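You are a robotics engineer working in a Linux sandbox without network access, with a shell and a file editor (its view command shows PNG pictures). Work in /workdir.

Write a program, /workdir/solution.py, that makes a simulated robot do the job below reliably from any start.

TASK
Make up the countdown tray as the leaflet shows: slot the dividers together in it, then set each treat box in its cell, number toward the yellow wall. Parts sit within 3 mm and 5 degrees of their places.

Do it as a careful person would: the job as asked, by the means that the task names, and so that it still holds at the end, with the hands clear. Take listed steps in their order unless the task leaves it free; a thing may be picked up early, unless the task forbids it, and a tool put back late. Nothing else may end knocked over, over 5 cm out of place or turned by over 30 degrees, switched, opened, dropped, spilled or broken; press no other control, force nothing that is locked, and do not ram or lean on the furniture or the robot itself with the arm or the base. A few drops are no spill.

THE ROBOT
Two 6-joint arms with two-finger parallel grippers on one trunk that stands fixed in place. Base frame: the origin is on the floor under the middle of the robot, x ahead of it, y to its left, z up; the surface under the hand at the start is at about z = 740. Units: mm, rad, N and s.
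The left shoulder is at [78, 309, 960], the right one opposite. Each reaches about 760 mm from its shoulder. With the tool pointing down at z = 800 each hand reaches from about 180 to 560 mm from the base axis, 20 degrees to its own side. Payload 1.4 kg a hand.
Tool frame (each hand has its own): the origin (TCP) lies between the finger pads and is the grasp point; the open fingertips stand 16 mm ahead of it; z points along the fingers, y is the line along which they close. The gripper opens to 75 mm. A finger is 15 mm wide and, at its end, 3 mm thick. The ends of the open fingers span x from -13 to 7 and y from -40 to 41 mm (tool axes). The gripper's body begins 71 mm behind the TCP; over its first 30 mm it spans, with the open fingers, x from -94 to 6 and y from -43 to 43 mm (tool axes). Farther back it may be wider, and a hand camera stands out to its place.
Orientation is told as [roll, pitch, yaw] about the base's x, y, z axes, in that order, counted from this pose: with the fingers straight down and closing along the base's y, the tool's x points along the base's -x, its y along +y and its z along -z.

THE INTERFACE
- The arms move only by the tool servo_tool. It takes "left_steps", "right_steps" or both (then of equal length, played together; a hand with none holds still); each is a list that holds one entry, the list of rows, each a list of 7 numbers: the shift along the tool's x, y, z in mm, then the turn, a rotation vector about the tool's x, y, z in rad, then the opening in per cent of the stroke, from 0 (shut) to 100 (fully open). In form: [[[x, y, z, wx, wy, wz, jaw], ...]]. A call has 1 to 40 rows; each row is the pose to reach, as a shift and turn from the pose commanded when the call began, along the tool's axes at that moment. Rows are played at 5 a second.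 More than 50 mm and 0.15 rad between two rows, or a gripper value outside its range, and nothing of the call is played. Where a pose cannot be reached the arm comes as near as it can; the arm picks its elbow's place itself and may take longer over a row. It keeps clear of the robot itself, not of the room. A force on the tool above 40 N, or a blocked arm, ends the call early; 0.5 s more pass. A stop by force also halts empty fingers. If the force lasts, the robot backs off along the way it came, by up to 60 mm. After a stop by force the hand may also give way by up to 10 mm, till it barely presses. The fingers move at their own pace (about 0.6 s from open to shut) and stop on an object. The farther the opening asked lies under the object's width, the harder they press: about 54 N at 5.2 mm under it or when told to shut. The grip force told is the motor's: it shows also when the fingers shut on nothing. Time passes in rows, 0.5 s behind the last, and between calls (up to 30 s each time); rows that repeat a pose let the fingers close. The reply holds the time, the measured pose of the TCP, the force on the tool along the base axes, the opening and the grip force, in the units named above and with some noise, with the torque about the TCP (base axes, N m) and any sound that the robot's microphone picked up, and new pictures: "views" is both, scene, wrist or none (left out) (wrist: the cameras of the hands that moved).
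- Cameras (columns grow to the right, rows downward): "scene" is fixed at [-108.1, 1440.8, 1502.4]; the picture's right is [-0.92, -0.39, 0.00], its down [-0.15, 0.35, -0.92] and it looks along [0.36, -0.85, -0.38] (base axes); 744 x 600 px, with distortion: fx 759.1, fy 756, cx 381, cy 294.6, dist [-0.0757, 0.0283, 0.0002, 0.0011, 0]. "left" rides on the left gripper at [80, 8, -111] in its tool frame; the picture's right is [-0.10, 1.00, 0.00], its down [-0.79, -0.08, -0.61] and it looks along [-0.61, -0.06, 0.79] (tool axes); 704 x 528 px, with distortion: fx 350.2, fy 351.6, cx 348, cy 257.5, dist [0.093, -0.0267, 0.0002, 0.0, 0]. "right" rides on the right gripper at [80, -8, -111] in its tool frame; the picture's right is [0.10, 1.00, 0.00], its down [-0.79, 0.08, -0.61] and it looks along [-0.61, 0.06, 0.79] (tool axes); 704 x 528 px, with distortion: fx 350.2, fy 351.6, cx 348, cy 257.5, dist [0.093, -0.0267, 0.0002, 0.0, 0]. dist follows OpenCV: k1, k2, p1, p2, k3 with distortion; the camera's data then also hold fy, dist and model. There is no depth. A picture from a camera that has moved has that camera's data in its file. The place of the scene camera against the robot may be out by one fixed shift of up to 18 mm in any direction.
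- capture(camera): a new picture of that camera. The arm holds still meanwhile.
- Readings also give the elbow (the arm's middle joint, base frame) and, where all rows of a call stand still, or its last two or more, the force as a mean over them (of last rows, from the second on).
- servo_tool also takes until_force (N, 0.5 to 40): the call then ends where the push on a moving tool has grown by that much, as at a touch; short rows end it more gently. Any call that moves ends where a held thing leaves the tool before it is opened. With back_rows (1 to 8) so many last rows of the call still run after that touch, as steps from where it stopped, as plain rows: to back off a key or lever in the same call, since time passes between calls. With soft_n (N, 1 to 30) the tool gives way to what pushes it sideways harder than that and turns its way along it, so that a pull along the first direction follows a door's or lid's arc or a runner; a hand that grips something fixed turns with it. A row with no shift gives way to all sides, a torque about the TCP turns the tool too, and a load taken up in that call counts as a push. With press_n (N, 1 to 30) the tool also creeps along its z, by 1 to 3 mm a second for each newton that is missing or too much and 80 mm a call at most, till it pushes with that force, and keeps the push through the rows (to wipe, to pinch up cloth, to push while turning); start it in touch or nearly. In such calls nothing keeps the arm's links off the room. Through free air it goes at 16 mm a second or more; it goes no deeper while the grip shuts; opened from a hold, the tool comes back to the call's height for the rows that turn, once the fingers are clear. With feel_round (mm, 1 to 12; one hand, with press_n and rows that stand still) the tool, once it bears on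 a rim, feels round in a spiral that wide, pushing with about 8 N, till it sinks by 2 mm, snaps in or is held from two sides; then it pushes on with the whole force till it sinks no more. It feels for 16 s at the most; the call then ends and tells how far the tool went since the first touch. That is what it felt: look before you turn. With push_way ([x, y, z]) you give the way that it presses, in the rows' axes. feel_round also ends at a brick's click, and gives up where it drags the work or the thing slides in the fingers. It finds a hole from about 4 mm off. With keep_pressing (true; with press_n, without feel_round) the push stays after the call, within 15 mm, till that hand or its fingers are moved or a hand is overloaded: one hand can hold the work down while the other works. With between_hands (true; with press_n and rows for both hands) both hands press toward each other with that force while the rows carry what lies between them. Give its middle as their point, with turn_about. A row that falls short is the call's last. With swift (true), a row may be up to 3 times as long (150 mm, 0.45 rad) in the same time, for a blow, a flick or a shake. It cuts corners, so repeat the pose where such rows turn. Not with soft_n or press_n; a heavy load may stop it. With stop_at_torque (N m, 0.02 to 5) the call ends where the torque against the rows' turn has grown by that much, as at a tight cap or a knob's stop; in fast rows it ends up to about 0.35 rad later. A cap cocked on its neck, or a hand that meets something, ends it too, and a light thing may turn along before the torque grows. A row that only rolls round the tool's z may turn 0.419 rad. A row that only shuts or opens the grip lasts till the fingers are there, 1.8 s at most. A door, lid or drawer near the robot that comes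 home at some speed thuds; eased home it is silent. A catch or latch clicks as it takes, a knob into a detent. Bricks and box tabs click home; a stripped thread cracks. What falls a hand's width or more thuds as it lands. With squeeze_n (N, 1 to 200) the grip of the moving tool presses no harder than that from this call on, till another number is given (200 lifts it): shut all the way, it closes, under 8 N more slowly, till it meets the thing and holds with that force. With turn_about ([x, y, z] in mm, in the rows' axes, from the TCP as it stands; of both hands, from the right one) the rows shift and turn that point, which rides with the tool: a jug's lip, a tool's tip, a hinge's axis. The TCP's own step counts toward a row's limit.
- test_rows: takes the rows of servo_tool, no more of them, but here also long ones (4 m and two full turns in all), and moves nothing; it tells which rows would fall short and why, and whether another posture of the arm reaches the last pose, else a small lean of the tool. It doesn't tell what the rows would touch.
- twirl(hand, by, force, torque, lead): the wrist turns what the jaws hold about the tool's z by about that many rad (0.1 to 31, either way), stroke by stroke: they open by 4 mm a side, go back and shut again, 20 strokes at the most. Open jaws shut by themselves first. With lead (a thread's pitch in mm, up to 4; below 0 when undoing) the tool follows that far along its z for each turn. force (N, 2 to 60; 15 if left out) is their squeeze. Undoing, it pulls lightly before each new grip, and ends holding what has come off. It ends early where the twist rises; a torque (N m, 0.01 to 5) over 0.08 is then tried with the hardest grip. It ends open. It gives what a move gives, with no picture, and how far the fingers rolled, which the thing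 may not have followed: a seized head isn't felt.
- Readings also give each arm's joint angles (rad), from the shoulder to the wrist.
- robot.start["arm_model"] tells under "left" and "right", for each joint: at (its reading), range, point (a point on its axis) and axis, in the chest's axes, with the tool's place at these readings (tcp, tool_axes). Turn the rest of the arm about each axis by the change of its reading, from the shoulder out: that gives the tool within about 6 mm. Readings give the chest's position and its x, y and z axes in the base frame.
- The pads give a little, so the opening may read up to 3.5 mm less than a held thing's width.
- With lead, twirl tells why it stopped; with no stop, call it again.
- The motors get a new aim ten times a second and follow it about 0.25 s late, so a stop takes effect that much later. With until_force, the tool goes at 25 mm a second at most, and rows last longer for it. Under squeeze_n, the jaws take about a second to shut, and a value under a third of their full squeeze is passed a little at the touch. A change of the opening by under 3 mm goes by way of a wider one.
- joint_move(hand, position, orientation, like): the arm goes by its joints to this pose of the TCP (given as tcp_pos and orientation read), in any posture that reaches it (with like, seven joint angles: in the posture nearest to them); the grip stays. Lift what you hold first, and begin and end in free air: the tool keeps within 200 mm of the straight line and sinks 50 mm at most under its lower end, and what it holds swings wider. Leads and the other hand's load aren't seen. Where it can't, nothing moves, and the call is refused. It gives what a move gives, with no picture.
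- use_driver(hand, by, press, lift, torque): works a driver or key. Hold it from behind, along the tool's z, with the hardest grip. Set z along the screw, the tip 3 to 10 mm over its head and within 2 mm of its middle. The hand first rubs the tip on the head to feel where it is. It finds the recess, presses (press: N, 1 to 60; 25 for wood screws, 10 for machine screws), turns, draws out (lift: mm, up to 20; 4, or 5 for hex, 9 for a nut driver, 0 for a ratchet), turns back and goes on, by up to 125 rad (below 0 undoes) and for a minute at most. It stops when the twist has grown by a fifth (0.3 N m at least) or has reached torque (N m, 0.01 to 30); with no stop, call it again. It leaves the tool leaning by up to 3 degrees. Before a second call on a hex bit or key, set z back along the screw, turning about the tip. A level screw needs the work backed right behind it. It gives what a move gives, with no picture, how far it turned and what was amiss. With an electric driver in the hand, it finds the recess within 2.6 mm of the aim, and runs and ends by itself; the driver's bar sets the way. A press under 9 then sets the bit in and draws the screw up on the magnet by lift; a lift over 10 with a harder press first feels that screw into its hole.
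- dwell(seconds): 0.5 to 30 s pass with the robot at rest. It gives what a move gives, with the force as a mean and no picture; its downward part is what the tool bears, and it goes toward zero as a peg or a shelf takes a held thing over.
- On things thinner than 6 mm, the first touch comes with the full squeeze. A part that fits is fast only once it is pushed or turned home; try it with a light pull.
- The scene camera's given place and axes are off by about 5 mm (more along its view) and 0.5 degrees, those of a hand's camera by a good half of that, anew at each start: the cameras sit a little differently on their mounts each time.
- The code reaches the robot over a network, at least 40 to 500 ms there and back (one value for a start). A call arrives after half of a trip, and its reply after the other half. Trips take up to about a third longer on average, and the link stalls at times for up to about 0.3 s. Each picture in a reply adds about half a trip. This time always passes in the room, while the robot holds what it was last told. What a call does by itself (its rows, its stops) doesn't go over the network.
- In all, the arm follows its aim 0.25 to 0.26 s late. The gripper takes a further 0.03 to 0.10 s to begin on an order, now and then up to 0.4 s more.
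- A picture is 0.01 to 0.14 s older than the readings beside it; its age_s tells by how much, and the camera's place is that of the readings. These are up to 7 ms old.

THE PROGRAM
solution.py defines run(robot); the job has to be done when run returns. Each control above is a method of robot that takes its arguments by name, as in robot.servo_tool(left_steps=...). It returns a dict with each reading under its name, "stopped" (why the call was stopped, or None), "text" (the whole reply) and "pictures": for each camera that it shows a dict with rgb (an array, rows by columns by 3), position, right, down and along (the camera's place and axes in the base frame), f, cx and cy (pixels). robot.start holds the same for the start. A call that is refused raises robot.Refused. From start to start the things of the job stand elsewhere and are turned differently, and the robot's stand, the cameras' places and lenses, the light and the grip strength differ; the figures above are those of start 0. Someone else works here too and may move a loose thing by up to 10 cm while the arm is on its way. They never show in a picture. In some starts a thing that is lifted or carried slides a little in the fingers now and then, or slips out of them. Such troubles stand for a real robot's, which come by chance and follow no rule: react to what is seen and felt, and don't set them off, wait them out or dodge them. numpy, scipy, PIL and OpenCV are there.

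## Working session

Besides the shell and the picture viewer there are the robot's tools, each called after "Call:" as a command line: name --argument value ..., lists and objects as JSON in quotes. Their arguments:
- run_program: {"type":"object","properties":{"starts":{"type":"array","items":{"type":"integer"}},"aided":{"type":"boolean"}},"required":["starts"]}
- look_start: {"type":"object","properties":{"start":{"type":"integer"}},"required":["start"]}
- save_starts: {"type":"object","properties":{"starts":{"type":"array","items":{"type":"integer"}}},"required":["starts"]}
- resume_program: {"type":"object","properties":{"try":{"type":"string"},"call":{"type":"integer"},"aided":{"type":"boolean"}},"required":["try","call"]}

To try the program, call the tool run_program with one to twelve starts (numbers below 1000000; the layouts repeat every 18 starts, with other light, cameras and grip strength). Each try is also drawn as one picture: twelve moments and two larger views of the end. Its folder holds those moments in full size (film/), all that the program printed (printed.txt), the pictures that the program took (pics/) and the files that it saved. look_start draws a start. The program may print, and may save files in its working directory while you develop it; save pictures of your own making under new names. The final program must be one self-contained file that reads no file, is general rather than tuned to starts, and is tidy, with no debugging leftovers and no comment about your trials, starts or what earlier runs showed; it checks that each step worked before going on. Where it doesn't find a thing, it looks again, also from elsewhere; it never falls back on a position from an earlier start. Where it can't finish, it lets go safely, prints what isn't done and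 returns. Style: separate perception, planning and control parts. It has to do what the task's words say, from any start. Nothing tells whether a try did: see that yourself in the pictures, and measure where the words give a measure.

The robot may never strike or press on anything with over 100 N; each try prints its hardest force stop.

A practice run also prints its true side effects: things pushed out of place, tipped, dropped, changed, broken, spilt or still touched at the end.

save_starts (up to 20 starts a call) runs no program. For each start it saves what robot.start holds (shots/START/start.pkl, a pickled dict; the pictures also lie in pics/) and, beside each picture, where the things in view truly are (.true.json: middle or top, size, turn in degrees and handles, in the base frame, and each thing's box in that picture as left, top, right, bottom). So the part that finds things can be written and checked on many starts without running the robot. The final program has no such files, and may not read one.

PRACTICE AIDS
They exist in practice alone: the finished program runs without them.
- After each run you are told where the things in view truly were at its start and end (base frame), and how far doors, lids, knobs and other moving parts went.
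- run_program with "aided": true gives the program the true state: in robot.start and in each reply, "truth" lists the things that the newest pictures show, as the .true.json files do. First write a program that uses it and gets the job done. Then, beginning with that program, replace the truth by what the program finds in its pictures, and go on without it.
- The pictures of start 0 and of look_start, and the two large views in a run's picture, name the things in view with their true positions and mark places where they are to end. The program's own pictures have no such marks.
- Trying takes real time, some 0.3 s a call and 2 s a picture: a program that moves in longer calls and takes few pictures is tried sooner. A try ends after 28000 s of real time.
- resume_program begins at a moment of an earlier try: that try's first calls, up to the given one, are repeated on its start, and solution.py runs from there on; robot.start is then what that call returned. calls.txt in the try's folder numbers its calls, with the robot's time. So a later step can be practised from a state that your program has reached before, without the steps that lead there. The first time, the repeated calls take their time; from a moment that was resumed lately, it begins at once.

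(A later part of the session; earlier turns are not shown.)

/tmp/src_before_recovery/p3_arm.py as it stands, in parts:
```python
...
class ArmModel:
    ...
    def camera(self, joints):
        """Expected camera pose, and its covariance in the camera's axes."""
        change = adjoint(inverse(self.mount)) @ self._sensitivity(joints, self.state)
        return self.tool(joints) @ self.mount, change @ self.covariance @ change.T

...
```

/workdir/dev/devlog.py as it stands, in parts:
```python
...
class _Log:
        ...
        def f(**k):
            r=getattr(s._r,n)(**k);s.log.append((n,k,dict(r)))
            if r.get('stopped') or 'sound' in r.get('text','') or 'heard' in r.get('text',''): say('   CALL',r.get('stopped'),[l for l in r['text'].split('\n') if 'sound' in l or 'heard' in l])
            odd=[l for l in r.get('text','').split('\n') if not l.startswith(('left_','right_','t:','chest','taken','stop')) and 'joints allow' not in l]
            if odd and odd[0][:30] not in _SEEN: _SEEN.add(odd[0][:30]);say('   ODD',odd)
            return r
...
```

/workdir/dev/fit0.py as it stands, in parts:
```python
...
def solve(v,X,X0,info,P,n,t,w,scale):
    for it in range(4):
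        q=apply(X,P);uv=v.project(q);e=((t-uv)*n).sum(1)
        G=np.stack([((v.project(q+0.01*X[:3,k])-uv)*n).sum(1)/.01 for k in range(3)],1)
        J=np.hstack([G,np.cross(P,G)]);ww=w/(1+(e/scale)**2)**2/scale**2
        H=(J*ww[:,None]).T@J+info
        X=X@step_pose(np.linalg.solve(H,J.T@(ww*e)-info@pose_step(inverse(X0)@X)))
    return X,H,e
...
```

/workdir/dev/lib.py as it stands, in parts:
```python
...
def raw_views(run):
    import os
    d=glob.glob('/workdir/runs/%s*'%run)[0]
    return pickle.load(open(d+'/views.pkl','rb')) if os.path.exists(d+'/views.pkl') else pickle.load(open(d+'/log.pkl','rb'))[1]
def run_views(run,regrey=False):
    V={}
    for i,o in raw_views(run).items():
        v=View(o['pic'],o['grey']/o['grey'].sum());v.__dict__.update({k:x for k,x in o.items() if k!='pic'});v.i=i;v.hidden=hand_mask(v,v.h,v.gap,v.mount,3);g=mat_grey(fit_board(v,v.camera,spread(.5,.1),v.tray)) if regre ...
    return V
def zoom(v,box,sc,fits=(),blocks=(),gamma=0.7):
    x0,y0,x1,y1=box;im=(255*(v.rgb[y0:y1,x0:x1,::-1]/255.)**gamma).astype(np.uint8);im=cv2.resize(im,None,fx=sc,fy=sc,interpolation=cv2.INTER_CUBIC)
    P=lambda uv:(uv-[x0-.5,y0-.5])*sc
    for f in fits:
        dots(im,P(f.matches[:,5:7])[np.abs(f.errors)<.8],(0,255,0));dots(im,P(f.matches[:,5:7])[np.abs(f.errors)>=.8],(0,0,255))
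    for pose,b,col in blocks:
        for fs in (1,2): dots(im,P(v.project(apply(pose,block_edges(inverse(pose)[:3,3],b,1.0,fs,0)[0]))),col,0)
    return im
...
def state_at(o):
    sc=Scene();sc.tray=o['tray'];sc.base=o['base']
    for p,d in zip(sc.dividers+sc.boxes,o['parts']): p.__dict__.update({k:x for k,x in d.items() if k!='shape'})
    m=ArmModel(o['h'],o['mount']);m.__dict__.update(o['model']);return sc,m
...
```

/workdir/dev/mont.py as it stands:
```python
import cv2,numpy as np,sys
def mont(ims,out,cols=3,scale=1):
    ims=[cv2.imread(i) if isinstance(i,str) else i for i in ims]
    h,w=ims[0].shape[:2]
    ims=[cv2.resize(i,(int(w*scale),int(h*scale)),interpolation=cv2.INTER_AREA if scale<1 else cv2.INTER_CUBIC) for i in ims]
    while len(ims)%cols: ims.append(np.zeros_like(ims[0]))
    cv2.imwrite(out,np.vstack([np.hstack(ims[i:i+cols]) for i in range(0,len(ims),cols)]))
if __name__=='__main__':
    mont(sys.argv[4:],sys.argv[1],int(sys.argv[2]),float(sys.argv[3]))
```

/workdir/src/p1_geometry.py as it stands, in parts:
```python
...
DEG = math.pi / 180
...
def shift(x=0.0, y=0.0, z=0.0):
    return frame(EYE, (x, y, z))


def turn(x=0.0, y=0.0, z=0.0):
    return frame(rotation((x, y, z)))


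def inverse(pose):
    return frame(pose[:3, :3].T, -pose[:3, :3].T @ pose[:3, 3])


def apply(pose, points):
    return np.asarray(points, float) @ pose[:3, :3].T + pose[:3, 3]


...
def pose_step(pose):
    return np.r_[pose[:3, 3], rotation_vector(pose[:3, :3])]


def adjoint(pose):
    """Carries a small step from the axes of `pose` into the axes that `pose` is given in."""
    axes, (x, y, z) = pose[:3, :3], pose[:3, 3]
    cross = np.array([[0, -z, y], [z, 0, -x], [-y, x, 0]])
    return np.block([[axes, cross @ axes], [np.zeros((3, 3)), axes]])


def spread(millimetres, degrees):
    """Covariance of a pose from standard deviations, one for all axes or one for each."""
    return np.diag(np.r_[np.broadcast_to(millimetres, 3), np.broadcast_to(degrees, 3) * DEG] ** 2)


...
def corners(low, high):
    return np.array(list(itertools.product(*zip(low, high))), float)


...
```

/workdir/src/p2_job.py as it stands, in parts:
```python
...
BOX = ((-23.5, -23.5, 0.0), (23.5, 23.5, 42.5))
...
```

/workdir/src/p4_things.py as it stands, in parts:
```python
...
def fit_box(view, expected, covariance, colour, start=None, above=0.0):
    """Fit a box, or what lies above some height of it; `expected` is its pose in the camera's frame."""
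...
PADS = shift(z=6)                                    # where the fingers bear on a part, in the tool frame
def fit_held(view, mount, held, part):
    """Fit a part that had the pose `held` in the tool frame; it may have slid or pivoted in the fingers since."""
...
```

View /workdir/pics/a.png

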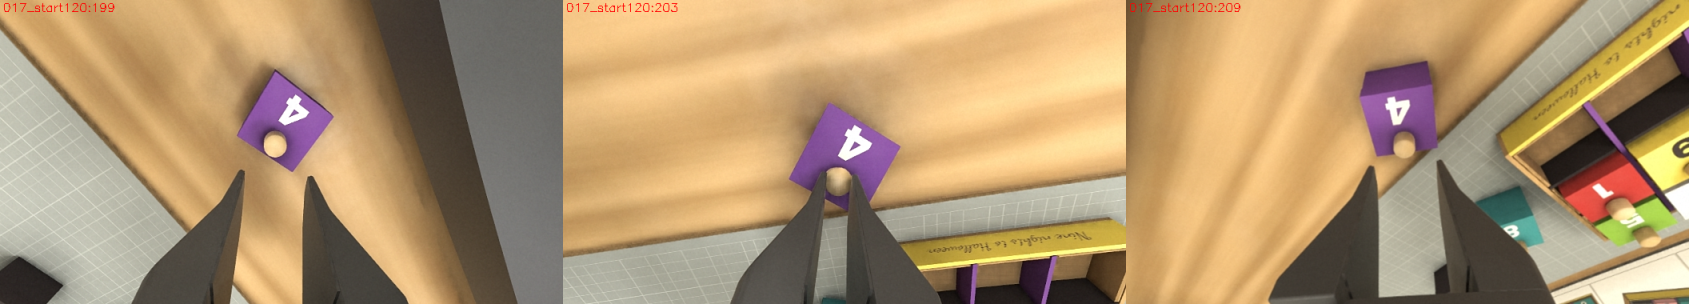

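```bash
cd /workdir; cat src/p4_things.py
```

```text
# ---- Colours ------------------------------------------------------------------------------

def mat_grey(board):
    """The mat's colour beside the grid lines that a fit of the board has found, if there are enough of them."""
    found = board.matches[np.abs(board.errors) < 0.8]
    lines = found[((found[:, :3] > np.add(MAT[0], 1)) & (found[:, :3] < np.add(MAT[1], (-1, -1, 1)))).all(1)]
    return 1.03 * np.median(board.view.sample(lines[:, 5:7] + 3 * lines[:, 3:5]), axis=0) if len(lines) >= 30 else None


class Palette:
    """How the things' colours look in a picture in which the mat has the colour `grey`."""

    def __init__(self, grey):
        self.grey = grey
        names, shades = [], []
        for name, red, green, darkest, lightest in COLOURS:
            for light in np.exp(np.arange(math.log(darkest), math.log(lightest) + 0.06, 0.12)):
                shade = np.minimum(0.03 * light * np.array([red, green, 100 - red - green]) * grey, 255)
                if name == "white" or shade.min() < 228:
                    names.append(name)
                    shades.append(shade)
        self.names, self.shades = np.array(names), self.features(np.array(shades))

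    def features(self, colours):
        balanced = colours / self.grey + 0.02
        light = balanced.sum(-1, keepdims=True)
        return np.concatenate([100 * balanced / light - 33.3, 8 * np.log(light / 3)], -1).astype(np.float32)

    def _distances(self, colours, shades):
        features = self.features(colours)
        return (features ** 2).sum(-1, keepdims=True) - 2 * features @ shades.T + (shades ** 2).sum(-1)

    def name(self, colours):
        return self.names[self._distances(colours, self.shades).argmin(-1)]

    def distance(self, colours, name):
        return np.sqrt(np.maximum(self._distances(colours, self.shades[self.names == name]).min(-1), 0))

    def fits(self, colours, name):
        """Which colours are that one, or hardly to be told from it."""
        distances = np.sqrt(np.maximum(self._distances(colours, self.shades), 0))
        return distances[..., self.names == name].min(-1) < distances.min(-1) + 1.0


def outline_matches(view, pose, points, ways, reach, colour, weight=0.5):
    """Edges that have this colour on their inner side."""
    across = Profiles(view, pose, points, ways, reach)
    own = view.palette.fits(across.colours, colour)
    brightness = across.colours @ (0.3, 0.59, 0.11)
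    tint = sum(across.slope(across.colours[..., channel] - brightness) ** 2 for channel in (0, 2))
    strength = np.sqrt(across.slope(brightness) ** 2 + 0.3 * tint)
    strength *= np.where(across.at(own, -2) & across.at(own, -3), 0.3, 1.0)
    return across.matches(strength, across.at(own, 2) | across.at(own, 3), 0.025 * view.level, weight)


def crease_matches(view, pose, points, ways, reach, colour, weight=0.5, contrast=0.05):
    """Steps in brightness that have this colour on both sides."""
    across = Profiles(view, pose, points, ways, reach)
    own = view.palette.fits(across.colours, colour)
    return across.matches(np.abs(across.slope(across.light)), across.at(own, 3) & across.at(own, -3), contrast * view.level, weight)


def share_in_colour(view, pose, points, colour):
    """How many of these points of a thing show, and which share of those has the colour."""
    seen = apply(pose, points)
    own = view.palette.fits(view.sample(view.project(seen[view.shows(seen)])), colour)
    return len(own), float(own.mean()) if len(own) else 0.0


def pixels_for(view, pose, covariance, size):
    """How far off in the picture the edges of a thing of this size may lie."""
    deviations = np.sqrt(np.diag(covariance))
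    return 2.5 * view.focal[0] * (deviations[:3].max() + size * deviations[3:].max()) / np.linalg.norm(pose[:3, 3])


# ---- The tray and the dividers -------------------------------------------------------------

def fit_tray(view, tray, covariance, dividers=()):
    """Fit the tray, together with the dividers that sit in it, given as colour and place."""
    def find_edges(pose, reach):
        eye = inverse(pose)[:3, 3]
        points, ways = block_edges(eye, TRAY, 3)
        crisp = (points[:, 0] > TRAY[0][0]) | (points[:, 2] > 0)     # the foot of the yellow wall is blurred
        found = [mat_border_matches(view, pose, points[crisp], ways[crisp], reach)]
        if reach <= 4:
            points, ways = join([block_edges(eye, TRAY, 3, faces_seen=2), far_rims(eye)])
            for colour in ("wood", "yellow"):
                found.append(crease_matches(view, pose, points, ways, reach, colour, 0.3))
            for colour, place in dividers:
                points, ways = block_edges(apply(inverse(place), eye), DIVIDER, 4)
                top = (points[:, 2] == DIVIDER[1][2]) & (np.abs(points[:, 0]) < 75)
                found.append(outline_matches(view, pose, apply(place, points[top]), ways[top] @ place[:3, :3].T, reach, colour, 0.03))
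        return np.vstack(found)

    expected = inverse(view.camera) @ tray
    return Fit(view, expected, covariance, find_edges, reaches_from(max(12, pixels_for(view, expected, covariance, 100))))


def unless_far_better(stayed, moved):
    """The tray counts as moved only if that explains far more edges."""
    return max([stayed] + [fit for fit in moved if fit.inliers > 1.2 * stayed.inliers + 25], key=lambda fit: fit.inliers)


def follow_tray(view, tray, dividers):
    """Fit the tray at about this pose."""
    stayed = fit_tray(view, tray, spread((1, 1, 0.1), (0.05, 0.05, 0.5)), dividers)
    return unless_far_better(stayed, [fit_tray(view, tray, spread((12, 12, 0.1), (0.05, 0.05, 6)), dividers)])


def tray_is_gone(view, tray, white_boxes):
    """Whether the bare mat shows where the tray should be, apart from `white_boxes(tray)`: in the shade they look like it."""
    points = [(x, y, z) for x in np.linspace(-76, 76, 9) for y in np.linspace(-76, 76, 9) for z in (6, 26)]
    seen = apply(inverse(view.camera) @ tray, points)
    for box in white_boxes(tray):
        to_box = inverse(box) @ view.camera
        seen = seen[~ray_hits_block(to_box[:3, 3], apply(to_box, 2 * seen), *np.add(BOX, [[-3], [3]]))]
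    colours = view.sample(view.project(seen[view.shows(seen)]))
    return len(colours) >= 20 and (view.palette.name(colours) == "grey").mean() > 0.12


def find_tray(view, around, dividers, white_boxes):
    """The best fit of the tray within a hand's width of this pose."""
    steps = np.arange(-90, 91, 30)
    rough = [fit_tray(view, shift(x, y) @ around, spread((15, 15, 0.1), (0.05, 0.05, 10)), dividers) for x in steps for y in steps]
    places = [flat(view.camera @ fit.pose) for fit in sorted(rough, key=lambda fit: -fit.inliers)]
    places = [place for place in places if not tray_is_gone(view, place, white_boxes)][:8]
    return unless_far_better(follow_tray(view, around, dividers), [follow_tray(view, place, dividers) for place in places])


def far_rims(eye):
    """Upper edges of those inner walls of the tray that face the eye."""
    (_, _, _), (half, _, top) = LINER
    lines = [(np.zeros((0, 3)), np.zeros((0, 3)))]
    for quarter in range(4):
        wall = turn(z=quarter * 90 * DEG)
        if apply(inverse(wall), eye)[0] < half - 40:
            lines.append(points_along(apply(wall, (half, -half, top)), apply(wall, (half, half, top)), 3, 3))
    return join(lines)


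def divider_edges(eye, faces_seen):
    """Points on a divider's outline or creases, clear of its slots, and closer together on its short edges."""
    points, ways = block_edges(eye, DIVIDER, 2.5, faces_seen, 2.0)
    kept = (np.abs(np.abs(points[:, 0]) - CELL_PITCH / 2) > 4) & (ways[:, 1] == 0)
    ends, end_ways = block_edges(eye, DIVIDER, 0.4, faces_seen, 0.9)
    for end in ends:
        if end[2] == 0:
            end += (0, 0, DIVIDER_BEVEL) if eye[2] > abs(eye[0] - end[0]) else (-math.copysign(DIVIDER_BEVEL, end[0]), 0, 0)
    return join([(points[kept], ways[kept]), (ends[end_ways[:, 1] != 0], end_ways[end_ways[:, 1] != 0])])


def fit_divider(view, expected, covariance, colour, start=None):
    """Fit a divider; `expected` is its pose in the camera's frame."""
    def find_edges(pose, reach):
        eye = inverse(pose)[:3, 3]
        found = [outline_matches(view, pose, *divider_edges(eye, 1), reach, colour)]
        if reach <= 4:
            found.append(crease_matches(view, pose, *divider_edges(eye, 2), reach, colour, 0.3, 0.03))
        return np.vstack(found)

    return Fit(view, expected, covariance, find_edges, reaches_from(pixels_for(view, expected, covariance, 40)), start)


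def divider_shows(view, pose, colour):
    """Whether the upper edge of a divider at this pose in the board frame has this colour in the picture."""
    count, share = share_in_colour(view, inverse(view.camera) @ pose, points_along((-76, 0, 25), (76, 0, 25), 4)[0], colour)
    return count >= 12 and share > 0.75


# ---- The treat boxes ---------------------------------------------------------------------------

BOX_SEEN = ((-23.0, -23.0, 1.7), (23.0, 23.0, 42.2))               # the box without its bevelled foot
LID_HALF, LID_SKIRT = 23.4, 33.0
LID = np.array([(x, y, BOX_SEEN[1][2]) for x in np.linspace(-20, 20, 17) for y in np.linspace(-20, 20, 17)])
MIDDLE = shift(z=22)
QUARTERS = [turn(z=quarter * 90 * DEG) for quarter in range(4)]


def behind_knob(eye, points, margin):
    """Which points of a box the knob, grown by a margin, hides from the eye."""
    rays = eye - points
    to_top = (KNOB_TOP + margin - points[:, 2]) / np.maximum(rays[:, 2], 1e-3)
    to_axis = (KNOB_X, 0) - points[:, :2]
    nearest = np.clip((to_axis * rays[:, :2]).sum(1) / np.maximum((rays[:, :2] ** 2).sum(1), 1e-3), 0, to_top)
    return np.linalg.norm(to_axis - nearest[:, None] * rays[:, :2], axis=1) < KNOB_RADIUS + margin


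def box_edges(eye, faces_seen):
    """Points on a box's outline or creases; its lid is a little wider than its body."""
    points, ways = block_edges(eye, BOX_SEEN, 2.5, faces_seen, 2.5)
    points[points[:, 2] > LID_SKIRT, :2] *= LID_HALF / BOX_SEEN[1][0]
    return points, ways


def box_faces(eye):
    """Points on the plain parts of the faces that the eye sees."""
    lid = [(x, y, BOX[1][2]) for x in (-18, -9, 0) for y in (-19, -14, 14, 19)]
    side = np.array([(BOX[1][0], y, z) for y in (-18, -6, 6, 18) for z in (8, 22, 36)])
    return np.vstack([lid] + [apply(way, side) for way in QUARTERS if apply(inverse(way), eye)[0] > BOX[1][0] + 0.15 * eye[2]])


def fit_box(view, expected, covariance, colour, start=None, above=0.0):
    """Fit a box, or what lies above some height of it; `expected` is its pose in the camera's frame."""
    def find_edges(pose, reach):
        eye = inverse(pose)[:3, 3]
        found = []
        for faces_seen, matcher in ((1, outline_matches), (2, crease_matches))[:1 if reach > 10 else 2]:
            points, ways = box_edges(eye, faces_seen)
            free = ((points[:, 2] < BOX_SEEN[1][2]) | ~behind_knob(eye, points, 1)) & (points[:, 2] > above)
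            found.append(matcher(view, pose, points[free], ways[free], reach, colour))
        return np.vstack(found)

    fit = Fit(view, expected, covariance, find_edges, reaches_from(pixels_for(view, expected, covariance, 30)), start)
    eye = inverse(fit.pose)[:3, 3]
    outline, faces = box_edges(eye, 1)[0], box_faces(eye)
    outline = apply(fit.pose, outline[outline[:, 2] > above])
    fit.shown = float(view.shows(outline, 4).mean())
    fit.support = fit.inliers / max(fit.shown * len(outline), 20)
    fit.colour = share_in_colour(view, fit.pose, faces[faces[:, 2] > above], colour)[1]
    fit.fallen = False
    return fit


def knob_points(eye):
    """Points on the knob's top and on that side of it which faces the eye."""
    angles = math.atan2(eye[1], eye[0] - KNOB_X) + np.array([-0.7, 0, 0.7])
    side = [(KNOB_X + KNOB_RADIUS * math.cos(angle), KNOB_RADIUS * math.sin(angle), BOX[1][2] + z) for angle in angles for z in (3, 7, 11)]
    return np.array(side + [(KNOB_X + x, y, KNOB_TOP) for x in (-3, 3) for y in (-3, 3)])


def find_knob(view, pose):
    """Which quarter turn of a fitted box explains its lid best, by what lead, and how wooden the knob then looks."""
    lid = LID[view.shows(apply(pose, LID))]
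    if len(lid) < 0.3 * len(LID):
        return QUARTERS[0], 0.0, 0.0
    features = view.palette.features(view.sample(view.project(apply(pose, lid))))
    plain = np.median(features, axis=0)
    marked = np.clip(np.linalg.norm(features - plain, axis=1) / 3 - 1, 0, 1)
    scores, knobs = [], []
    for way in QUARTERS:
        eye, points = inverse(pose @ way)[:3, 3], apply(inverse(way), lid)
        stray = ~behind_knob(eye, points, 2) & ((points[:, 0] > 1) | (np.abs(points[:, 1]) > 8))
        seen = apply(pose @ way, knob_points(eye))
        colours = view.sample(view.project(seen[view.shows(seen)]))
        to_lid, to_wood = np.linalg.norm(view.palette.features(colours) - plain, axis=1), view.palette.distance(colours, "wood")
        knobs.append(np.clip(2 * (to_lid - to_wood) / (to_lid + to_wood + 1), -1, 1).mean() if len(colours) >= 5 else 0.0)
        scores.append(knobs[-1] - marked[stray].sum() / 25)
    second, best = np.argsort(scores)[2:]
    return QUARTERS[best], scores[best] - scores[second], knobs[best]


def resting(x, y, yaw):
    """Pose of a box that stands at this place, and its covariance: on the mat's edge it leans."""
    pose = shift(x, y) @ turn(z=yaw)
    feet = apply(pose, LID * BOX[1][0] / LID[:, 0].max())[:, :2]
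    on_mat = ((feet > np.array(MAT[0][:2]) + 3) & (feet < np.array(MAT[1][:2]) - 3)).all(1)
    near_mat = ((feet > np.array(MAT[0][:2]) - 8) & (feet < np.array(MAT[1][:2]) + 8)).all(1)
    if on_mat.all() or not near_mat.any():
        return shift(z=0 if on_mat.all() else TABLE) @ pose, spread((4, 4, 0.4), (0.4, 0.4, 6))
    return shift(z=TABLE / 2) @ pose, spread((4, 4, 2), (6, 6, 6))


def refit_box(view, pose, colour):
    """Fit a standing box from about this pose in the board frame, and see which way its knob lies."""
    start = inverse(view.camera) @ pose
    for _ in range(2):
        expected, covariance = resting(*pose[:2, 3], heading(pose))
        fit = fit_box(view, inverse(view.camera) @ expected, covariance, colour, start)
        start, pose = fit.pose, view.camera @ fit.pose
    way, fit.knob_lead, fit.knob = find_knob(view, fit.pose)
    fit.pose, fit.place = fit.pose @ way, pose @ way
    return fit


def box_fit_is_good(fit):
    return fit.shown > 0.45 and fit.support > 0.65 and fit.colour > 0.6 and fit.knob > 0.2 and not in_leaflet(fit.place[:3, 3])


def box_fit_quality(fit):
    """For choosing among sightings of a box: near, whole and with a plain knob is best."""
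    return min(fit.support, 1.0) * fit.shown * min(fit.knob_lead + 0.5, 1.0) / np.linalg.norm(fit.pose[:3, 3])


def ground_point(view, pixel, height):
    """Where a pixel's sight line comes down to this height; None if it does not, within reach."""
    ray = view.camera[:3, :3] @ view.rays(pixel)[0]
    length = (height - view.camera[2, 3]) / min(ray[2], -1e-6)
    return view.camera[:3, 3] + length * ray if 0 < length < 900 else None


def labels(view):
    """The name of each pixel's colour, in half the picture's resolution; empty for the hand and for white backdrops."""
    if view.labels is None:
        view.labels = view.palette.name(cv2.resize(view.rgb, None, fx=0.5, fy=0.5, interpolation=cv2.INTER_AREA))
        pixels = np.argwhere(np.ones(view.labels.shape))[:, ::-1] * 2 + 0.5
        eye, far = view.camera[:3, 3], apply(view.camera, 2000 * view.rays(pixels))
        on_sheet = ray_hits_block(apply(inverse(SHEET_POSE), eye), apply(inverse(SHEET_POSE), far), *SHEET)
        backdrop = (on_sheet | ~ray_hits_block(eye, far, *TABLE_TOP)).reshape(view.labels.shape)
        view.labels[(view.hidden[::2, ::2] > 0) | backdrop & (view.labels == "white")] = ""
    return view.labels


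def in_leaflet(points):
    """Which places lie so far behind the leaflet's foot that what shows there is its print."""
    return ((points[..., :2] > np.add(LEAFLET[0][:2], 25)) & (points[..., :2] < np.add(LEAFLET[1][:2], (0, -25)))).all(-1)


def colour_spots(view, colour):
    """Places on the table, best first, where a box-sized patch of the colour stands out."""
    x, y = np.meshgrid(np.arange(-400, 330, 8.0), np.arange(-900, 900, 8.0))
    points = np.c_[x.ravel(), y.ravel(), np.full(x.size, 20.0)]
    points = points[~in_leaflet(points)]
    seen = apply(inverse(view.camera), points)
    near = view.shows(seen) & (np.linalg.norm(seen, axis=1) < 800) & (seen[:, 2] > 0.5 * np.linalg.norm(seen, axis=1))
    points, pixels, radii = points[near], view.project(seen[near]) / 2, 13 * view.focal[0] / seen[near, 2:]

    def count(mask, size):
        sums = cv2.integral(mask.astype(np.uint8))
        (left, top), (right, bottom) = (np.clip(pixels + way * size * radii, 0, mask.shape[::-1]).astype(int).T for way in (-1, 1))
        return sums[bottom, right] - sums[top, right] - sums[bottom, left] + sums[top, left]

    (own_inner, own_outer), (inner, outer) = ([count(mask, size) for size in (0.8, 1.8)] for mask in (labels(view) == colour, labels(view) != ""))
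    filled = own_inner / np.maximum(inner, 1.2 * radii[:, 0] ** 2)
    scores = np.where(filled > 0.45, filled - (own_outer - own_inner) / np.maximum(outer - inner, 1), 0)
    spots = []
    while len(spots) < 3 and len(scores) and scores.max() > 0.25:
        spots.append(points[scores.argmax()])
        scores[np.linalg.norm(points - spots[-1], axis=1) < 55] = 0
    return spots


def slide_onto_colour(view, colour, poses):
    """These poses of a box, each shifted at its height to where its outline covers the colour best; the best come first."""
    border, scored = 300, []
    own = np.pad((labels(view) == colour) * 2.0 - (labels(view) != ""), border).astype(np.float32)
    for pose in poses:
        outline = view.project(apply(inverse(view.camera) @ pose, corners(*BOX))) / 2 + border
        low, size = outline.min(0).astype(int), np.minimum(np.ptp(outline, axis=0).astype(int) + 2, border)
        shape = cv2.fillConvexPoly(np.zeros(size[::-1], np.float32), cv2.convexHull(np.round(outline - low).astype(np.int32)), 1)
        slack, middle = size.max() // 3, (pose @ MIDDLE)[:3, 3]
        window = own[max(low[1] - slack, 0):low[1] + size[1] + slack, max(low[0] - slack, 0):low[0] + size[0] + slack]
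        if window.shape == tuple(size[::-1] + 2 * slack):
            _, score, _, place = cv2.minMaxLoc(cv2.matchTemplate(window, shape, cv2.TM_CCORR))
            moved = ground_point(view, view.project(apply(inverse(view.camera), middle)) + 2 * (np.array(place) - slack), middle[2])
            scored += [] if moved is None else [(score, shift(*(moved - middle)) @ pose)]
    return [pose for _, pose in sorted(scored, key=lambda entry: -entry[0])]


def find_box(view, colour):
    """The best fit of a box of this colour that stands upright anywhere in the picture, or None."""
    fits = []
    for spot in colour_spots(view, colour):
        poses = slide_onto_colour(view, colour, [resting(*spot[:2], yaw)[0] for yaw in np.arange(0, 90, 10) * DEG])
        unlike = [pose for pose in poses if abs(wrap(4 * (heading(pose) - heading(poses[0])))) > 100 * DEG]
        fits += [refit_box(view, pose, colour) for pose in poses[:1] + unlike[:1]]
    return max(filter(box_fit_is_good, fits), key=lambda fit: fit.support, default=None)


# ---- A box that has fallen ---------------------------------------------------------------------

# The ways in which a cube can lie: its tilt, its spin under that tilt, and the turn after which it looks the same.
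LEANS = ((0, 0, 90), (15, 0, 360), (30, 0, 360), (45, 0, 180), (21, 45, 360), (38, 45, 360), (55, 45, 120), (41, 23, 360), (41, -23, 360))
ATTITUDES = [turn(z=yaw * DEG) @ turn(y=tilt * DEG) @ turn(z=spin * DEG) for tilt, spin, period in LEANS for yaw in range(0, period, 15)]


def turned_over(pose, about_x=0.0, about_y=0.0):
    return pose @ MIDDLE @ turn(x=about_x) @ turn(y=about_y) @ inverse(MIDDLE)


def stands(pose):
    """Whether a box at this pose stands on the table or the mat."""
    return lean(pose) < 12 * DEG and pose[2, 3] < 2.5


def refit_fallen_box(view, pose, colour, millimetres=4, degrees=5):
    """Fit a box that may lie or lean in any way, from about this pose in the board frame."""
    covariance = adjoint(MIDDLE) @ spread(millimetres, degrees) @ adjoint(MIDDLE).T
    fit = fit_box(view, inverse(view.camera) @ pose, covariance, colour)
    fit.place, fit.fallen = view.camera @ fit.pose, True
    return fit


def fallen_fit_is_good(fit, tray):
    """Whether a fit is good, and puts the box where it can rest: on the table or on the tray, but not in the leaflet."""
    middle, lowest = (fit.place @ MIDDLE)[:3, 3], apply(fit.place, np.vstack([corners(*BOX), corners(*KNOB)]))[:, 2].min()
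    over_tray = np.abs(apply(inverse(tray), middle)[:2]).max() < TRAY[1][0]
    rests = TABLE - 14 < lowest < (KNOB_TOP + 10 if over_tray else 9) and not in_leaflet(middle)
    return rests and fit.shown > 0.6 and fit.support > 0.75 and fit.colour > 0.7


def find_lid(view, fit, colour):
    """Turn a fit so that it has its lid at the right end, and note whether the knob or the plain bottom shows."""
    if inverse(fit.pose @ MIDDLE)[2, 3] < 0:
        fit.pose = turned_over(fit.pose, math.pi)
    way, lead, knob = find_knob(view, fit.pose)
    facing = unit(inverse(fit.pose)[:3, 3] - (0, 0, BOX[1][2]))[2]
    count, share = share_in_colour(view, fit.pose, LID, colour)
    has_knob, plain = knob > 0.3 and lead > 0.3 and share < 0.93, count > 0.8 * len(LID) and share > 0.95
    fit.lid = (facing, knob, lead, count, share)  # DEV
    fit.pose = turned_over(fit.pose, math.pi) if plain else fit.pose @ way
    fit.place = view.camera @ fit.pose
    fit.shows_knob, fit.shows_bottom = facing > 0.3 and has_knob, facing > 0.3 and plain


def find_fallen_box(view, colour, tray, hints):
    """The best fit of a box in any attitude, or None; `hints` are likely poses, `sure` tells whether its lid was made out."""
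    starts, fits = list(hints), []
    for spot in colour_spots(view, colour):
        ray = (view.camera[:3, 3] - spot) / (view.camera[2, 3] - spot[2])
        poses = [shift(*(spot + rise * ray)) @ attitude @ inverse(MIDDLE) for rise in (0, 25, 50) for attitude in ATTITUDES]
        poses = slide_onto_colour(view, colour, poses)
        rough = [refit_fallen_box(view, pose, colour, 8, 8) for pose in poses[:6] + poses[6:36:3]]
        starts += [fit.place for fit in sorted(rough, key=lambda fit: -fit.inliers)[:2]]
    for start, over in itertools.product(starts, ((0, 0), (90 * DEG, 0), (0, 90 * DEG))):
        fits.append(refit_fallen_box(view, refit_fallen_box(view, turned_over(start, *over), colour, 8, 5).place, colour))
    good = [fit for fit in fits if fallen_fit_is_good(fit, tray)]
    for fit in good:
        find_lid(view, fit, colour)
    fit = max(good, key=lambda fit: fit.inliers * (1 + 0.15 * fit.shows_knob - 0.1 * (lean(fit.place) > 165 * DEG)), default=None)
    if fit is not None:
        rival = max((other.inliers for other in fits if abs(other.place[:3, 2] @ fit.place[:3, 2]) < 0.7), default=0)
        fit.sure = fit.shows_knob or fit.shows_bottom and rival < 0.9 * fit.inliers
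        fit.rival = rival  # DEV
    return fit


# ---- Parts in the fingers, and in the tray ---------------------------------------------------------

PADS = shift(z=6)                                    # where the fingers bear on a part, in the tool frame


def fit_held(view, mount, held, part):
    """Fit a part that had the pose `held` in the tool frame; it may have slid or pivoted in the fingers since."""
    fitter, slack, pivots = ((fit_box, spread((1.5, 0.6, 2), (2, 4, 3)), (0, -8, 8, -16, 16, -24, 24)) if part.shape is BOX else
                             (fit_divider, spread((1.5, 0.05, 2.5), (0.08, 3, 0.08)), (0, -3, 3, -7, 7, -12, 12)))
    to_part = adjoint(inverse(held) @ PADS)
    fits = []
    for pivot, slide in itertools.product(pivots, (0, 4)):
        start = inverse(mount) @ PADS @ turn(y=pivot * DEG) @ shift(z=slide) @ inverse(PADS) @ held
        fit = fitter(view, inverse(mount) @ held, to_part @ slack @ to_part.T, part.colour, start)
        fit.held = mount @ fit.pose
        change = pose_step(inverse(PADS) @ fit.held @ inverse(held) @ PADS)
        fits.append((fit.inliers - 2 * math.sqrt(change @ np.linalg.solve(slack, change)), fit))
    return max(fits, key=lambda scored: scored[0])[1]


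def fit_seated_box(view, seat, colour):
    """Fit the lid of a box that should sit at this pose in the board frame; `place` is where it is."""
    expected = inverse(view.camera) @ seat
    fits = [fit_box(view, expected, spread((1.5, 1.5, 5), (3, 3, 3)), colour, expected @ shift(z=height), above=40) for height in (0, 7)]
    fit = max(fits, key=lambda fit: fit.inliers)
    way, lead, fit.knob = find_knob(view, fit.pose)
    fit.place = view.camera @ fit.pose @ (way if lead > 0.6 else QUARTERS[0])
    return fit


def seated_fit_is_good(fit):
    return fit.shown > 0.4 and fit.support > 0.7 and fit.colour > 0.6


def fit_seated_divider(view, seat, colour):
    """Fit a divider that should sit at this pose in the board frame; `place` is where it is."""
    expected = inverse(view.camera) @ seat
    starts = [expected @ shift(z=height) @ turn(y=tilt * DEG) for height, tilt in ((0, 0), (5, 0), (11, 0), (5, 3.5), (5, -3.5))]
    fits = [fit_divider(view, expected, spread((0.3, 0.25, 5), (0.5, 3, 0.15)), colour, start) for start in starts]
    fit = max(fits, key=lambda fit: fit.inliers - 0.5 * np.linalg.norm((fit.pose - expected)[:3, 3]))
    fit.place = view.camera @ fit.pose
    return fit
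```

```bash
cd /workdir; cat > dev/t80.py <<'E'
exec(open('/workdir/dev/lib.py').read())
V=run_views('017_start120');R=raw_views('017_start120')
for i in (149,203):
    v=V[i];sc,m=state_at(R[i]);part=[p for p in sc.boxes if p.name==R[i]['load']][0]
    fit=fit_held(v,m.mount,part.gripped,part)
    print(i,fit.inliers,len(fit.errors),pose_step(inverse(PADS) @ fit.held @ inverse(part.gripped) @ PADS) * [1, 1, 1, 57, 57, 57], (R[i]['tool']@fit.held)[:3,2:].T, (R[i]['tool']@part.held)[:3,2:].T)
    cv2.imwrite('pics/b%d.png'%i,zoom(v,(230,80,470,330),3,[fit],[(inverse(v.camera)@R[i]['tool']@part.held,BOX,(0,255,255))] if 0 else []))
mont([cv2.imread('pics/b%d.png'%i) for i in (149,203)],'pics/a.png',2,0.8)
E
python dev/t80.py
```

```text
149 94 102 [-1.01 -0.07  0.18  0.21  0.75 -0.33] [[  -0.01    0.01    1.  ]
 [-163.56  -37.5    11.32]] [[  -0.      0.01    1.  ]
 [-163.67  -37.97   11.25]]
203 47 52 [ 1.12 -0.75  0.56  3.16 -6.89 -4.54] [[  -0.12    0.07    0.99]
 [-169.57 -105.98   12.25]] [[  -0.01    0.      1.  ]
 [-173.45 -101.45   13.4 ]]
```

View /workdir/pics/a.png

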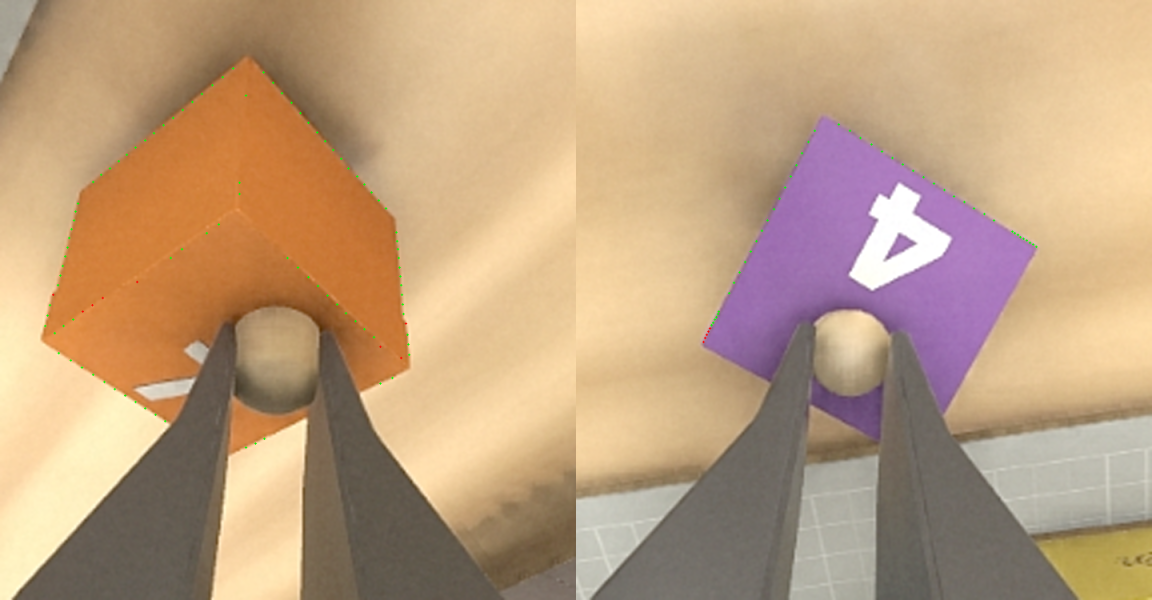

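```bash
cd /workdir; cat > dev/t80.py <<'E'
exec(open('/workdir/dev/lib.py').read())
V=run_views('017_start120');R=raw_views('017_start120')
i=203
v=V[i];sc,m=state_at(R[i]);part=[p for p in sc.boxes if p.name==R[i]['load']][0]
held=part.gripped;mount=m.mount
to_part = adjoint(inverse(held) @ PADS);slack=spread((3, 1, 4), (4, 12, 4))
res=[]
for pivot, slide in itertools.product(range(-48,49,8), (0, 4,8)):
    start = inverse(mount) @ PADS @ turn(y=pivot * DEG) @ shift(z=slide) @ inverse(PADS) @ held
    fit = fit_box(v, start, to_part @ slack @ to_part.T, part.colour, start)
    res.append((fit.inliers,pivot,slide,pose_step(inverse(PADS) @ mount@fit.pose @ inverse(held) @ PADS)*[1,1,1,57,57,57],fit))
res.sort(key=lambda r:-r[0])
for r in res[:6]: print(r[:4], apply(v.camera@r[4].pose,corners(*BOX))[:,2].min())
E
python dev/t80.py; grep -h "SHIFTED" runs/01[4-7]*/debug.txt
```

```text
(80, -24, 8, array([  0.07,  -0.34,  10.65,   7.43, -16.13,  -3.67])) -5.4762314309134945
(79, -24, 0, array([  0.99,  -0.19,  10.02,   8.23, -18.16,  -3.43])) -5.332758519568243
(79, -24, 4, array([  0.57,  -0.22,  10.32,   7.94, -17.31,  -3.53])) -5.435314068959231
(78, -32, 8, array([  0.22,  -0.2 ,  10.63,   7.8 , -16.7 ,  -3.61])) -5.5851896378705135
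(70, 0, 4, array([-1.94, -1.4 , 10.41,  3.24, -8.31, -4.49])) -2.435742077253158
(70, 8, 0, array([-1.9 , -1.43, 10.32,  3.19, -8.28, -4.49])) -2.3294547500215907
 353 SHIFTED [-0.48 -0.11  1.6  -0.28  8.82  0.9 ]
 361 SHIFTED [-1.24 -0.01  1.91  0.38 18.39  1.  ]
 367 SHIFTED [-1.17 -0.17  2.    0.12 18.36  1.1 ]
 370 SHIFTED [-1.28 -0.09  2.08  0.28 18.78  1.05]
 376 SHIFTED [-1.34  0.02  2.13  0.46 19.02  0.92]
 379 SHIFTED [ 2.59 -0.42  2.03 -2.62 11.26  2.02]
 385 SHIFTED [ 2.5  -0.44  1.78 -2.59 11.79  1.88]
 388 SHIFTED [ 2.79 -0.42  1.81 -2.74 11.65  1.88]
 394 SHIFTED [ 2.55 -0.37  1.61 -2.85 11.23  1.8 ]
 420 SHIFTED [ 0.39 -0.43  2.03  2.64 14.8   5.35]
 426 SHIFTED [ 0.33 -0.39  2.11  2.97 15.    5.44]
 461 SHIFTED [ 3.15 -0.25  0.82  2.26  2.6   1.54]
 510 SHIFTED [ 0.16  0.09  1.59 -1.4   5.73 -0.54]
 518 SHIFTED [ 0.03  0.05  1.66 -1.3   8.26 -0.31]
 524 SHIFTED [ 0.05  0.06  1.65 -1.11  8.36 -0.39]
 527 SHIFTED [-0.1  -0.32  1.92 -1.84 15.    0.94]
 533 SHIFTED [-0.1  -0.29  1.83 -1.28 15.34  0.62]
 536 SHIFTED [ 1.88  0.18 -0.04 -0.9   7.51  0.85]
 542 SHIFTED [-0.21 -0.35  2.16 -1.52 19.16  0.96]
 545 SHIFTED [ 1.34  0.51 -0.24 -1.44 11.18 -0.61]
 551 SHIFTED [-0.18 -0.34  2.13 -1.24 19.3   0.83]
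 555 SHIFTED [ 1.6   0.27 -0.47  0.18  6.33 -0.02]
 561 SHIFTED [-0.14 -0.29  2.16 -0.91 20.16  0.81]
 587 SHIFTED [-0.68 -0.12  1.78  2.62 12.46  3.94]
 593 SHIFTED [-0.73 -0.06  1.76  2.83 12.78  3.73]
 601 SHIFTED [ 1.99  0.13  0.65  0.64  5.72 -0.08]
 607 SHIFTED [1.81 0.08 0.52 0.8  6.55 0.23]
 617 SHIFTED [ 2.25  0.28  0.14  0.02  6.22 -1.61]
 629 SHIFTED [ 2.3   0.23  1.43 -0.21  5.9  -3.31]
 635 SHIFTED [ 2.27  0.29  1.25 -0.06  6.34 -3.3 ]
 638 SHIFTED [ 1.69  0.07  0.93  0.44  6.25 -2.08]
 644 SHIFTED [ 1.99  0.19  1.56 -0.26  6.99 -3.69]
 665 SHIFTED [ 1.88 -0.24  1.62  1.16  6.28 -1.56]
 671 SHIFTED [ 2.25 -0.19 -1.28 -1.03  9.57 -3.26]
 313 SHIFTED [-1.24 -0.16  3.03  0.26  1.09 -0.1 ]
 317 SHIFTED [-1.06 -0.14  1.14  0.3  10.43 -1.66]
 452 SHIFTED [-2.07  0.24 -3.88 -1.66  0.76  0.14]
 456 SHIFTED [-1.97  0.2  -4.02 -1.67  0.89  0.14]
 120 SHIFTED [-0.14  0.01  3.01  0.01 -2.37  0.02]
 132 SHIFTED [-0.15  0.01  3.1   0.01 -2.5   0.02]
 146 SHIFTED [-0.15  0.02  3.2   0.01 -2.53  0.02]
 159 SHIFTED [-0.15  0.01  3.23  0.01 -2.78  0.02]
 168 SHIFTED [-0.15  0.02  3.32  0.01 -2.9   0.02]
```

```bash
cd /workdir; cat > dev/t81.py <<'E'
exec(open('/workdir/dev/lib.py').read())
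import os
def fit_held2(view, mount, held, part):
    fitter, slack, pivots = ((fit_box, spread((1.5, 0.6, 2), (2, 4, 3)), (0, -8, 8, -16, 16, -24, 24)) if part.shape is BOX else
                             (fit_divider, spread((1.5, 0.05, 2.5), (0.08, 3, 0.08)), (0, -3, 3, -7, 7, -12, 12)))
    to_part = adjoint(inverse(held) @ PADS)
    fits = []
    for pivot, slide in itertools.product(pivots, (0, 4, 9)):
        start = inverse(mount) @ PADS @ turn(y=pivot * DEG) @ shift(z=slide) @ inverse(PADS) @ held
        fit = fitter(view, inverse(mount) @ held, to_part @ slack @ to_part.T, part.colour, start)
        fit.held = mount @ fit.pose
        change = pose_step(inverse(PADS) @ fit.held @ inverse(held) @ PADS)
        fits.append((fit.inliers - 2 * math.sqrt(change @ np.linalg.solve(slack, change)), fit))
    return max(fits, key=lambda scored: scored[0])[1]
n=0;nh=0
for d in sorted(glob.glob('runs/01[3-7]*')):
    run=os.path.basename(d)
    try: R=raw_views(run);V=run_views(run)
    except Exception as e: print(run,e);continue
    for i,o in R.items():
        if o['caller'] not in('set_down','hover') or not o['load']: continue
        sc,m=state_at(o);c=[p for p in sc.boxes+sc.dividers if p.name==o['load'] and not p.seated and p.gripped is not None]
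        part=c[0]
        f2=fit_held2(V[i],m.mount,part.gripped,part)
        ch=lambda f:pose_step(inverse(PADS) @ f.held @ inverse(part.gripped) @ PADS)*[1,1,1,57,57,57]
        if o['caller']=='set_down':
            n+=1
            if np.abs(ch(f2)*[1,1,1,.5,.5,.5]).max()>2.5: print('SD',run,i,part.name,round(o['gap']),f2.inliers,len(f2.errors),ch(f2))
        else:
            nh+=1;f1=fit_held(V[i],m.mount,part.gripped,part)
            if np.abs((ch(f2)-ch(f1))*[1,1,1,.5,.5,.5]).max()>0.7: print('HV',run,i,part.name,f1.inliers,f2.inliers,ch(f1),ch(f2))
print(n,nh)
E
timeout 570 python dev/t81.py
```

```text
SD 013_start95 247 pink treat box 13 96 100 [-2.71 -0.17  0.86 -0.56  0.05  0.41]
014_start110 Ran out of input
014_start111 Ran out of input
SD 015_start112 388 purple treat box 13 20 21 [-2.12  0.47 -1.29 -0.08 -5.44 -1.43]
SD 017_start120 203 purple treat box 13 47 52 [ 1.12 -0.75  0.56  3.16 -6.89 -4.54]
SD 017_start121 218 yellow treat box 13 80 88 [-1.07  0.13  2.57 -0.71  1.67 -0.02]
SD 017_start123 92 black divider 2 61 61 [ 0.04  0.01  2.68  0.02 -0.93  0.01]
SD 017_start123 95 black divider 2 60 62 [ 0.04  0.02  2.65  0.01 -0.96  0.02]
SD 017_start123 98 black divider 2 60 60 [ 0.04  0.01  2.65  0.02 -1.04  0.01]
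SD 017_start123 101 black divider 2 62 62 [ 0.04  0.01  2.68  0.02 -0.99  0.01]
SD 017_start123 104 black divider 2 62 62 [ 0.04  0.02  2.7   0.02 -1.    0.01]
SD 017_start123 107 black divider 2 59 60 [ 0.04  0.01  2.67  0.02 -1.08  0.01]
75 380
```

```bash
cd /workdir; python - <<'E'
s=open('dev/t81.py').read()
s=s.replace("fit = fitter(view, inverse(mount) @ held, to_part","fit = fitter(view, inverse(mount) @ shift(z=slide) @ held, to_part")
open('dev/t81.py','w').write(s)
E
timeout 570 python dev/t81.py
```

```text
HV 013_start105 65 purple divider 53 56 [-0.03  0.   -0.59 -0.    0.8   0.  ] [-0.11 -0.01  1.32 -0.    2.21 -0.01]
HV 013_start91 66 purple divider 72 73 [ 0.27 -0.01 -0.52 -0.    0.38 -0.01] [ 0.49  0.    0.96  0.    1.65 -0.  ]
HV 013_start92 65 purple divider 64 67 [ 0.34 -0.   -0.93 -0.02  1.32 -0.03] [ 0.52 -0.02  0.68 -0.03  2.36 -0.04]
HV 013_start95 68 purple divider 55 59 [-0.   -0.    0.01  0.02 -0.06 -0.01] [-0.43 -0.02  1.83  0.02  1.19 -0.02]
SD 013_start95 247 pink treat box 13 96 100 [-2.71 -0.17  0.86 -0.56  0.05  0.41]
HV 013_start96 53 black divider 75 76 [-0.07 -0.01  0.14  0.03 -0.19 -0.01] [-0.01 -0.02  0.91  0.02  0.17 -0.02]
HV 013_start96 73 purple divider 64 68 [-0.   -0.01 -0.51  0.03 -0.01 -0.02] [ 0.23 -0.02  0.56  0.03  0.75 -0.03]
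HV 013_start96 91 purple divider 74 76 [-0.02  0.01 -0.35 -0.   -0.07  0.01] [ 0.08 -0.01  0.64 -0.    0.35 -0.01]
HV 013_start98 26 black divider 60 63 [ 0.21  0.   -0.35 -0.    0.07  0.01] [ 0.33 -0.02  0.63 -0.02  0.59 -0.02]
014_start110 Ran out of input
014_start111 Ran out of input
HV 015_start112 26 black divider 60 62 [-0.23  0.    0.31 -0.01 -0.28 -0.  ] [ 0.03  0.02  1.43 -0.    0.29  0.01]
HV 015_start112 45 black divider 51 52 [-0.19 -0.02  0.24  0.03 -0.35 -0.03] [ 0.2  -0.03  1.64  0.02  0.54 -0.05]
HV 015_start112 81 purple divider 51 55 [-0.07 -0.   -0.76  0.01 -0.11  0.01] [-0.26 -0.01  1.25  0.01  1.3  -0.  ]
HV 015_start112 372 purple treat box 19 20 [-1.    0.29  0.61 -0.66 -3.99 -1.69] [-1.52  0.39  2.1   0.35 -3.55 -2.15]
SD 015_start112 388 purple treat box 13 20 21 [-2.12  0.47 -1.29 -0.08 -5.44 -1.43]
HV 015_start113 26 black divider 57 58 [-0.2  -0.01  0.42  0.03 -0.45 -0.  ] [ 0.02 -0.02  1.75  0.02  0.33 -0.02]
HV 015_start113 78 black divider 46 48 [-0.01  0.01  1.14 -0.01 -0.78  0.02] [-0.02  0.    2.93 -0.01  0.55  0.01]
HV 015_start113 88 black divider 46 49 [-0.    0.01  1.15 -0.01 -0.76  0.02] [-0.02  0.    2.93 -0.01  0.53  0.01]
HV 015_start113 128 purple divider 63 64 [-0.17  0.   -0.01  0.02 -0.39  0.01] [ 0.14 -0.01  1.44  0.01  0.59 -0.  ]
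HV 016_start114 45 black divider 43 47 [ 0.01 -0.01 -0.13  0.01  0.25 -0.01] [ 0.14 -0.02  1.87  0.    1.62 -0.02]
HV 016_start114 62 purple divider 42 47 [-0.    0.   -0.05  0.   -0.96  0.02] [-0.48 -0.01  2.13 -0.    0.64  0.01]
HV 016_start115 82 purple divider 60 65 [-0.03  0.01  0.01 -0.    0.35  0.02] [ 0.19 -0.    1.58 -0.    1.49  0.01]
HV 016_start116 26 black divider 56 59 [-0.11 -0.    0.18 -0.01  0.27 -0.02] [-0.   -0.03  1.43 -0.02  0.92 -0.05]
HV 016_start116 46 black divider 77 78 [-0.02 -0.01 -0.75  0.   -0.2  -0.04] [ 0.17 -0.02  0.38  0.    0.77 -0.05]
HV 016_start117 46 black divider 68 69 [-0.04  0.01  0.25  0.   -0.02  0.03] [-0.03 -0.01  1.16 -0.01  0.22  0.  ]
HV 016_start118 26 black divider 66 68 [-0.08 -0.01  0.59  0.03 -0.05 -0.02] [ 0.18 -0.02  1.48  0.02  0.47 -0.03]
HV 016_start118 43 black divider 49 50 [ 0.01 -0.01 -0.15  0.03 -0.38 -0.02] [-0.09 -0.03  1.58  0.03  0.96 -0.03]
HV 016_start118 78 purple divider 58 60 [-0.01  0.01 -0.18 -0.01  0.08  0.03] [-0.14 -0.    1.8  -0.    1.46  0.01]
HV 016_start119 26 black divider 48 49 [-0.64  0.   -0.02  0.01 -0.1   0.01] [-0.45 -0.01  1.38 -0.01  0.57 -0.01]
HV 016_start119 68 purple divider 67 68 [-0.14  0.01 -1.   -0.01 -0.32  0.02] [ 0.16 -0.01  0.83 -0.01  1.24  0.  ]
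HV 017_start120 80 purple divider 35 37 [ 0.16  0.02  1.06 -0.01 -2.11  0.04] [ 0.03  0.01  3.69 -0.01 -0.26  0.03]
SD 017_start120 203 purple treat box 13 65 72 [-2.09 -1.2  10.23  3.21 -7.64 -4.33]
SD 017_start121 218 yellow treat box 13 80 87 [-1.07  0.14  2.58 -0.71  1.68 -0.02]
HV 017_start122 28 black divider 64 66 [-0.03  0.01  0.38 -0.04  0.04  0.  ] [ 0.01  0.02  1.54 -0.02  0.44  0.02]
HV 017_start123 53 black divider 54 61 [ 0.01 -0.    0.62  0.02  0.16 -0.01] [-0.71 -0.03  4.32  0.02  3.03 -0.03]
SD 017_start123 92 black divider 2 67 67 [-0.37 -0.01  6.61  0.01  2.25 -0.01]
SD 017_start123 95 black divider 2 66 67 [-0.34 -0.01  6.61  0.    2.3  -0.01]
SD 017_start123 98 black divider 2 67 67 [-0.37 -0.01  6.66  0.02  2.22 -0.01]
SD 017_start123 101 black divider 2 67 67 [-0.37 -0.01  6.62  0.01  2.16 -0.01]
SD 017_start123 104 black divider 2 66 66 [-0.36 -0.01  6.6   0.01  2.14 -0.01]
SD 017_start123 107 black divider 2 66 66 [-0.36 -0.01  6.65  0.01  2.11 -0.01]
HV 017_start123 190 purple divider 69 71 [-0.03 -0.   -0.51  0.02 -0.11  0.  ] [ 0.17 -0.02  0.75  0.01  0.57 -0.02]
HV 017_start123 209 purple divider 59 61 [ 0.04  0.02  1.45 -0.   -0.67  0.03] [-0.03  0.01  3.17 -0.01  0.69  0.02]
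HV 017_start124 26 black divider 68 70 [-0.01 -0.   -0.02  0.01  0.28 -0.01] [ 0.21 -0.02  0.87 -0.    0.74 -0.03]
HV 017_start124 45 black divider 47 49 [-0.01 -0.    0.14  0.02 -0.88  0.  ] [-0.1  -0.02  1.88  0.01  0.5  -0.01]
HV 017_start124 63 purple divider 57 58 [-0.01  0.01 -0.58 -0.01  0.1   0.04] [-0.25  0.    1.39 -0.01  1.41  0.03]
HV 017_start124 80 purple divider 54 58 [-0.03  0.   -0.58  0.   -0.43  0.02] [-0.18 -0.01  1.39  0.    1.07  0.01]
HV 017_start125 61 purple divider 68 69 [-0.31 -0.01 -0.83  0.03 -0.72  0.  ] [-0.06 -0.02  0.75  0.02  0.01 -0.02]
75 380
```

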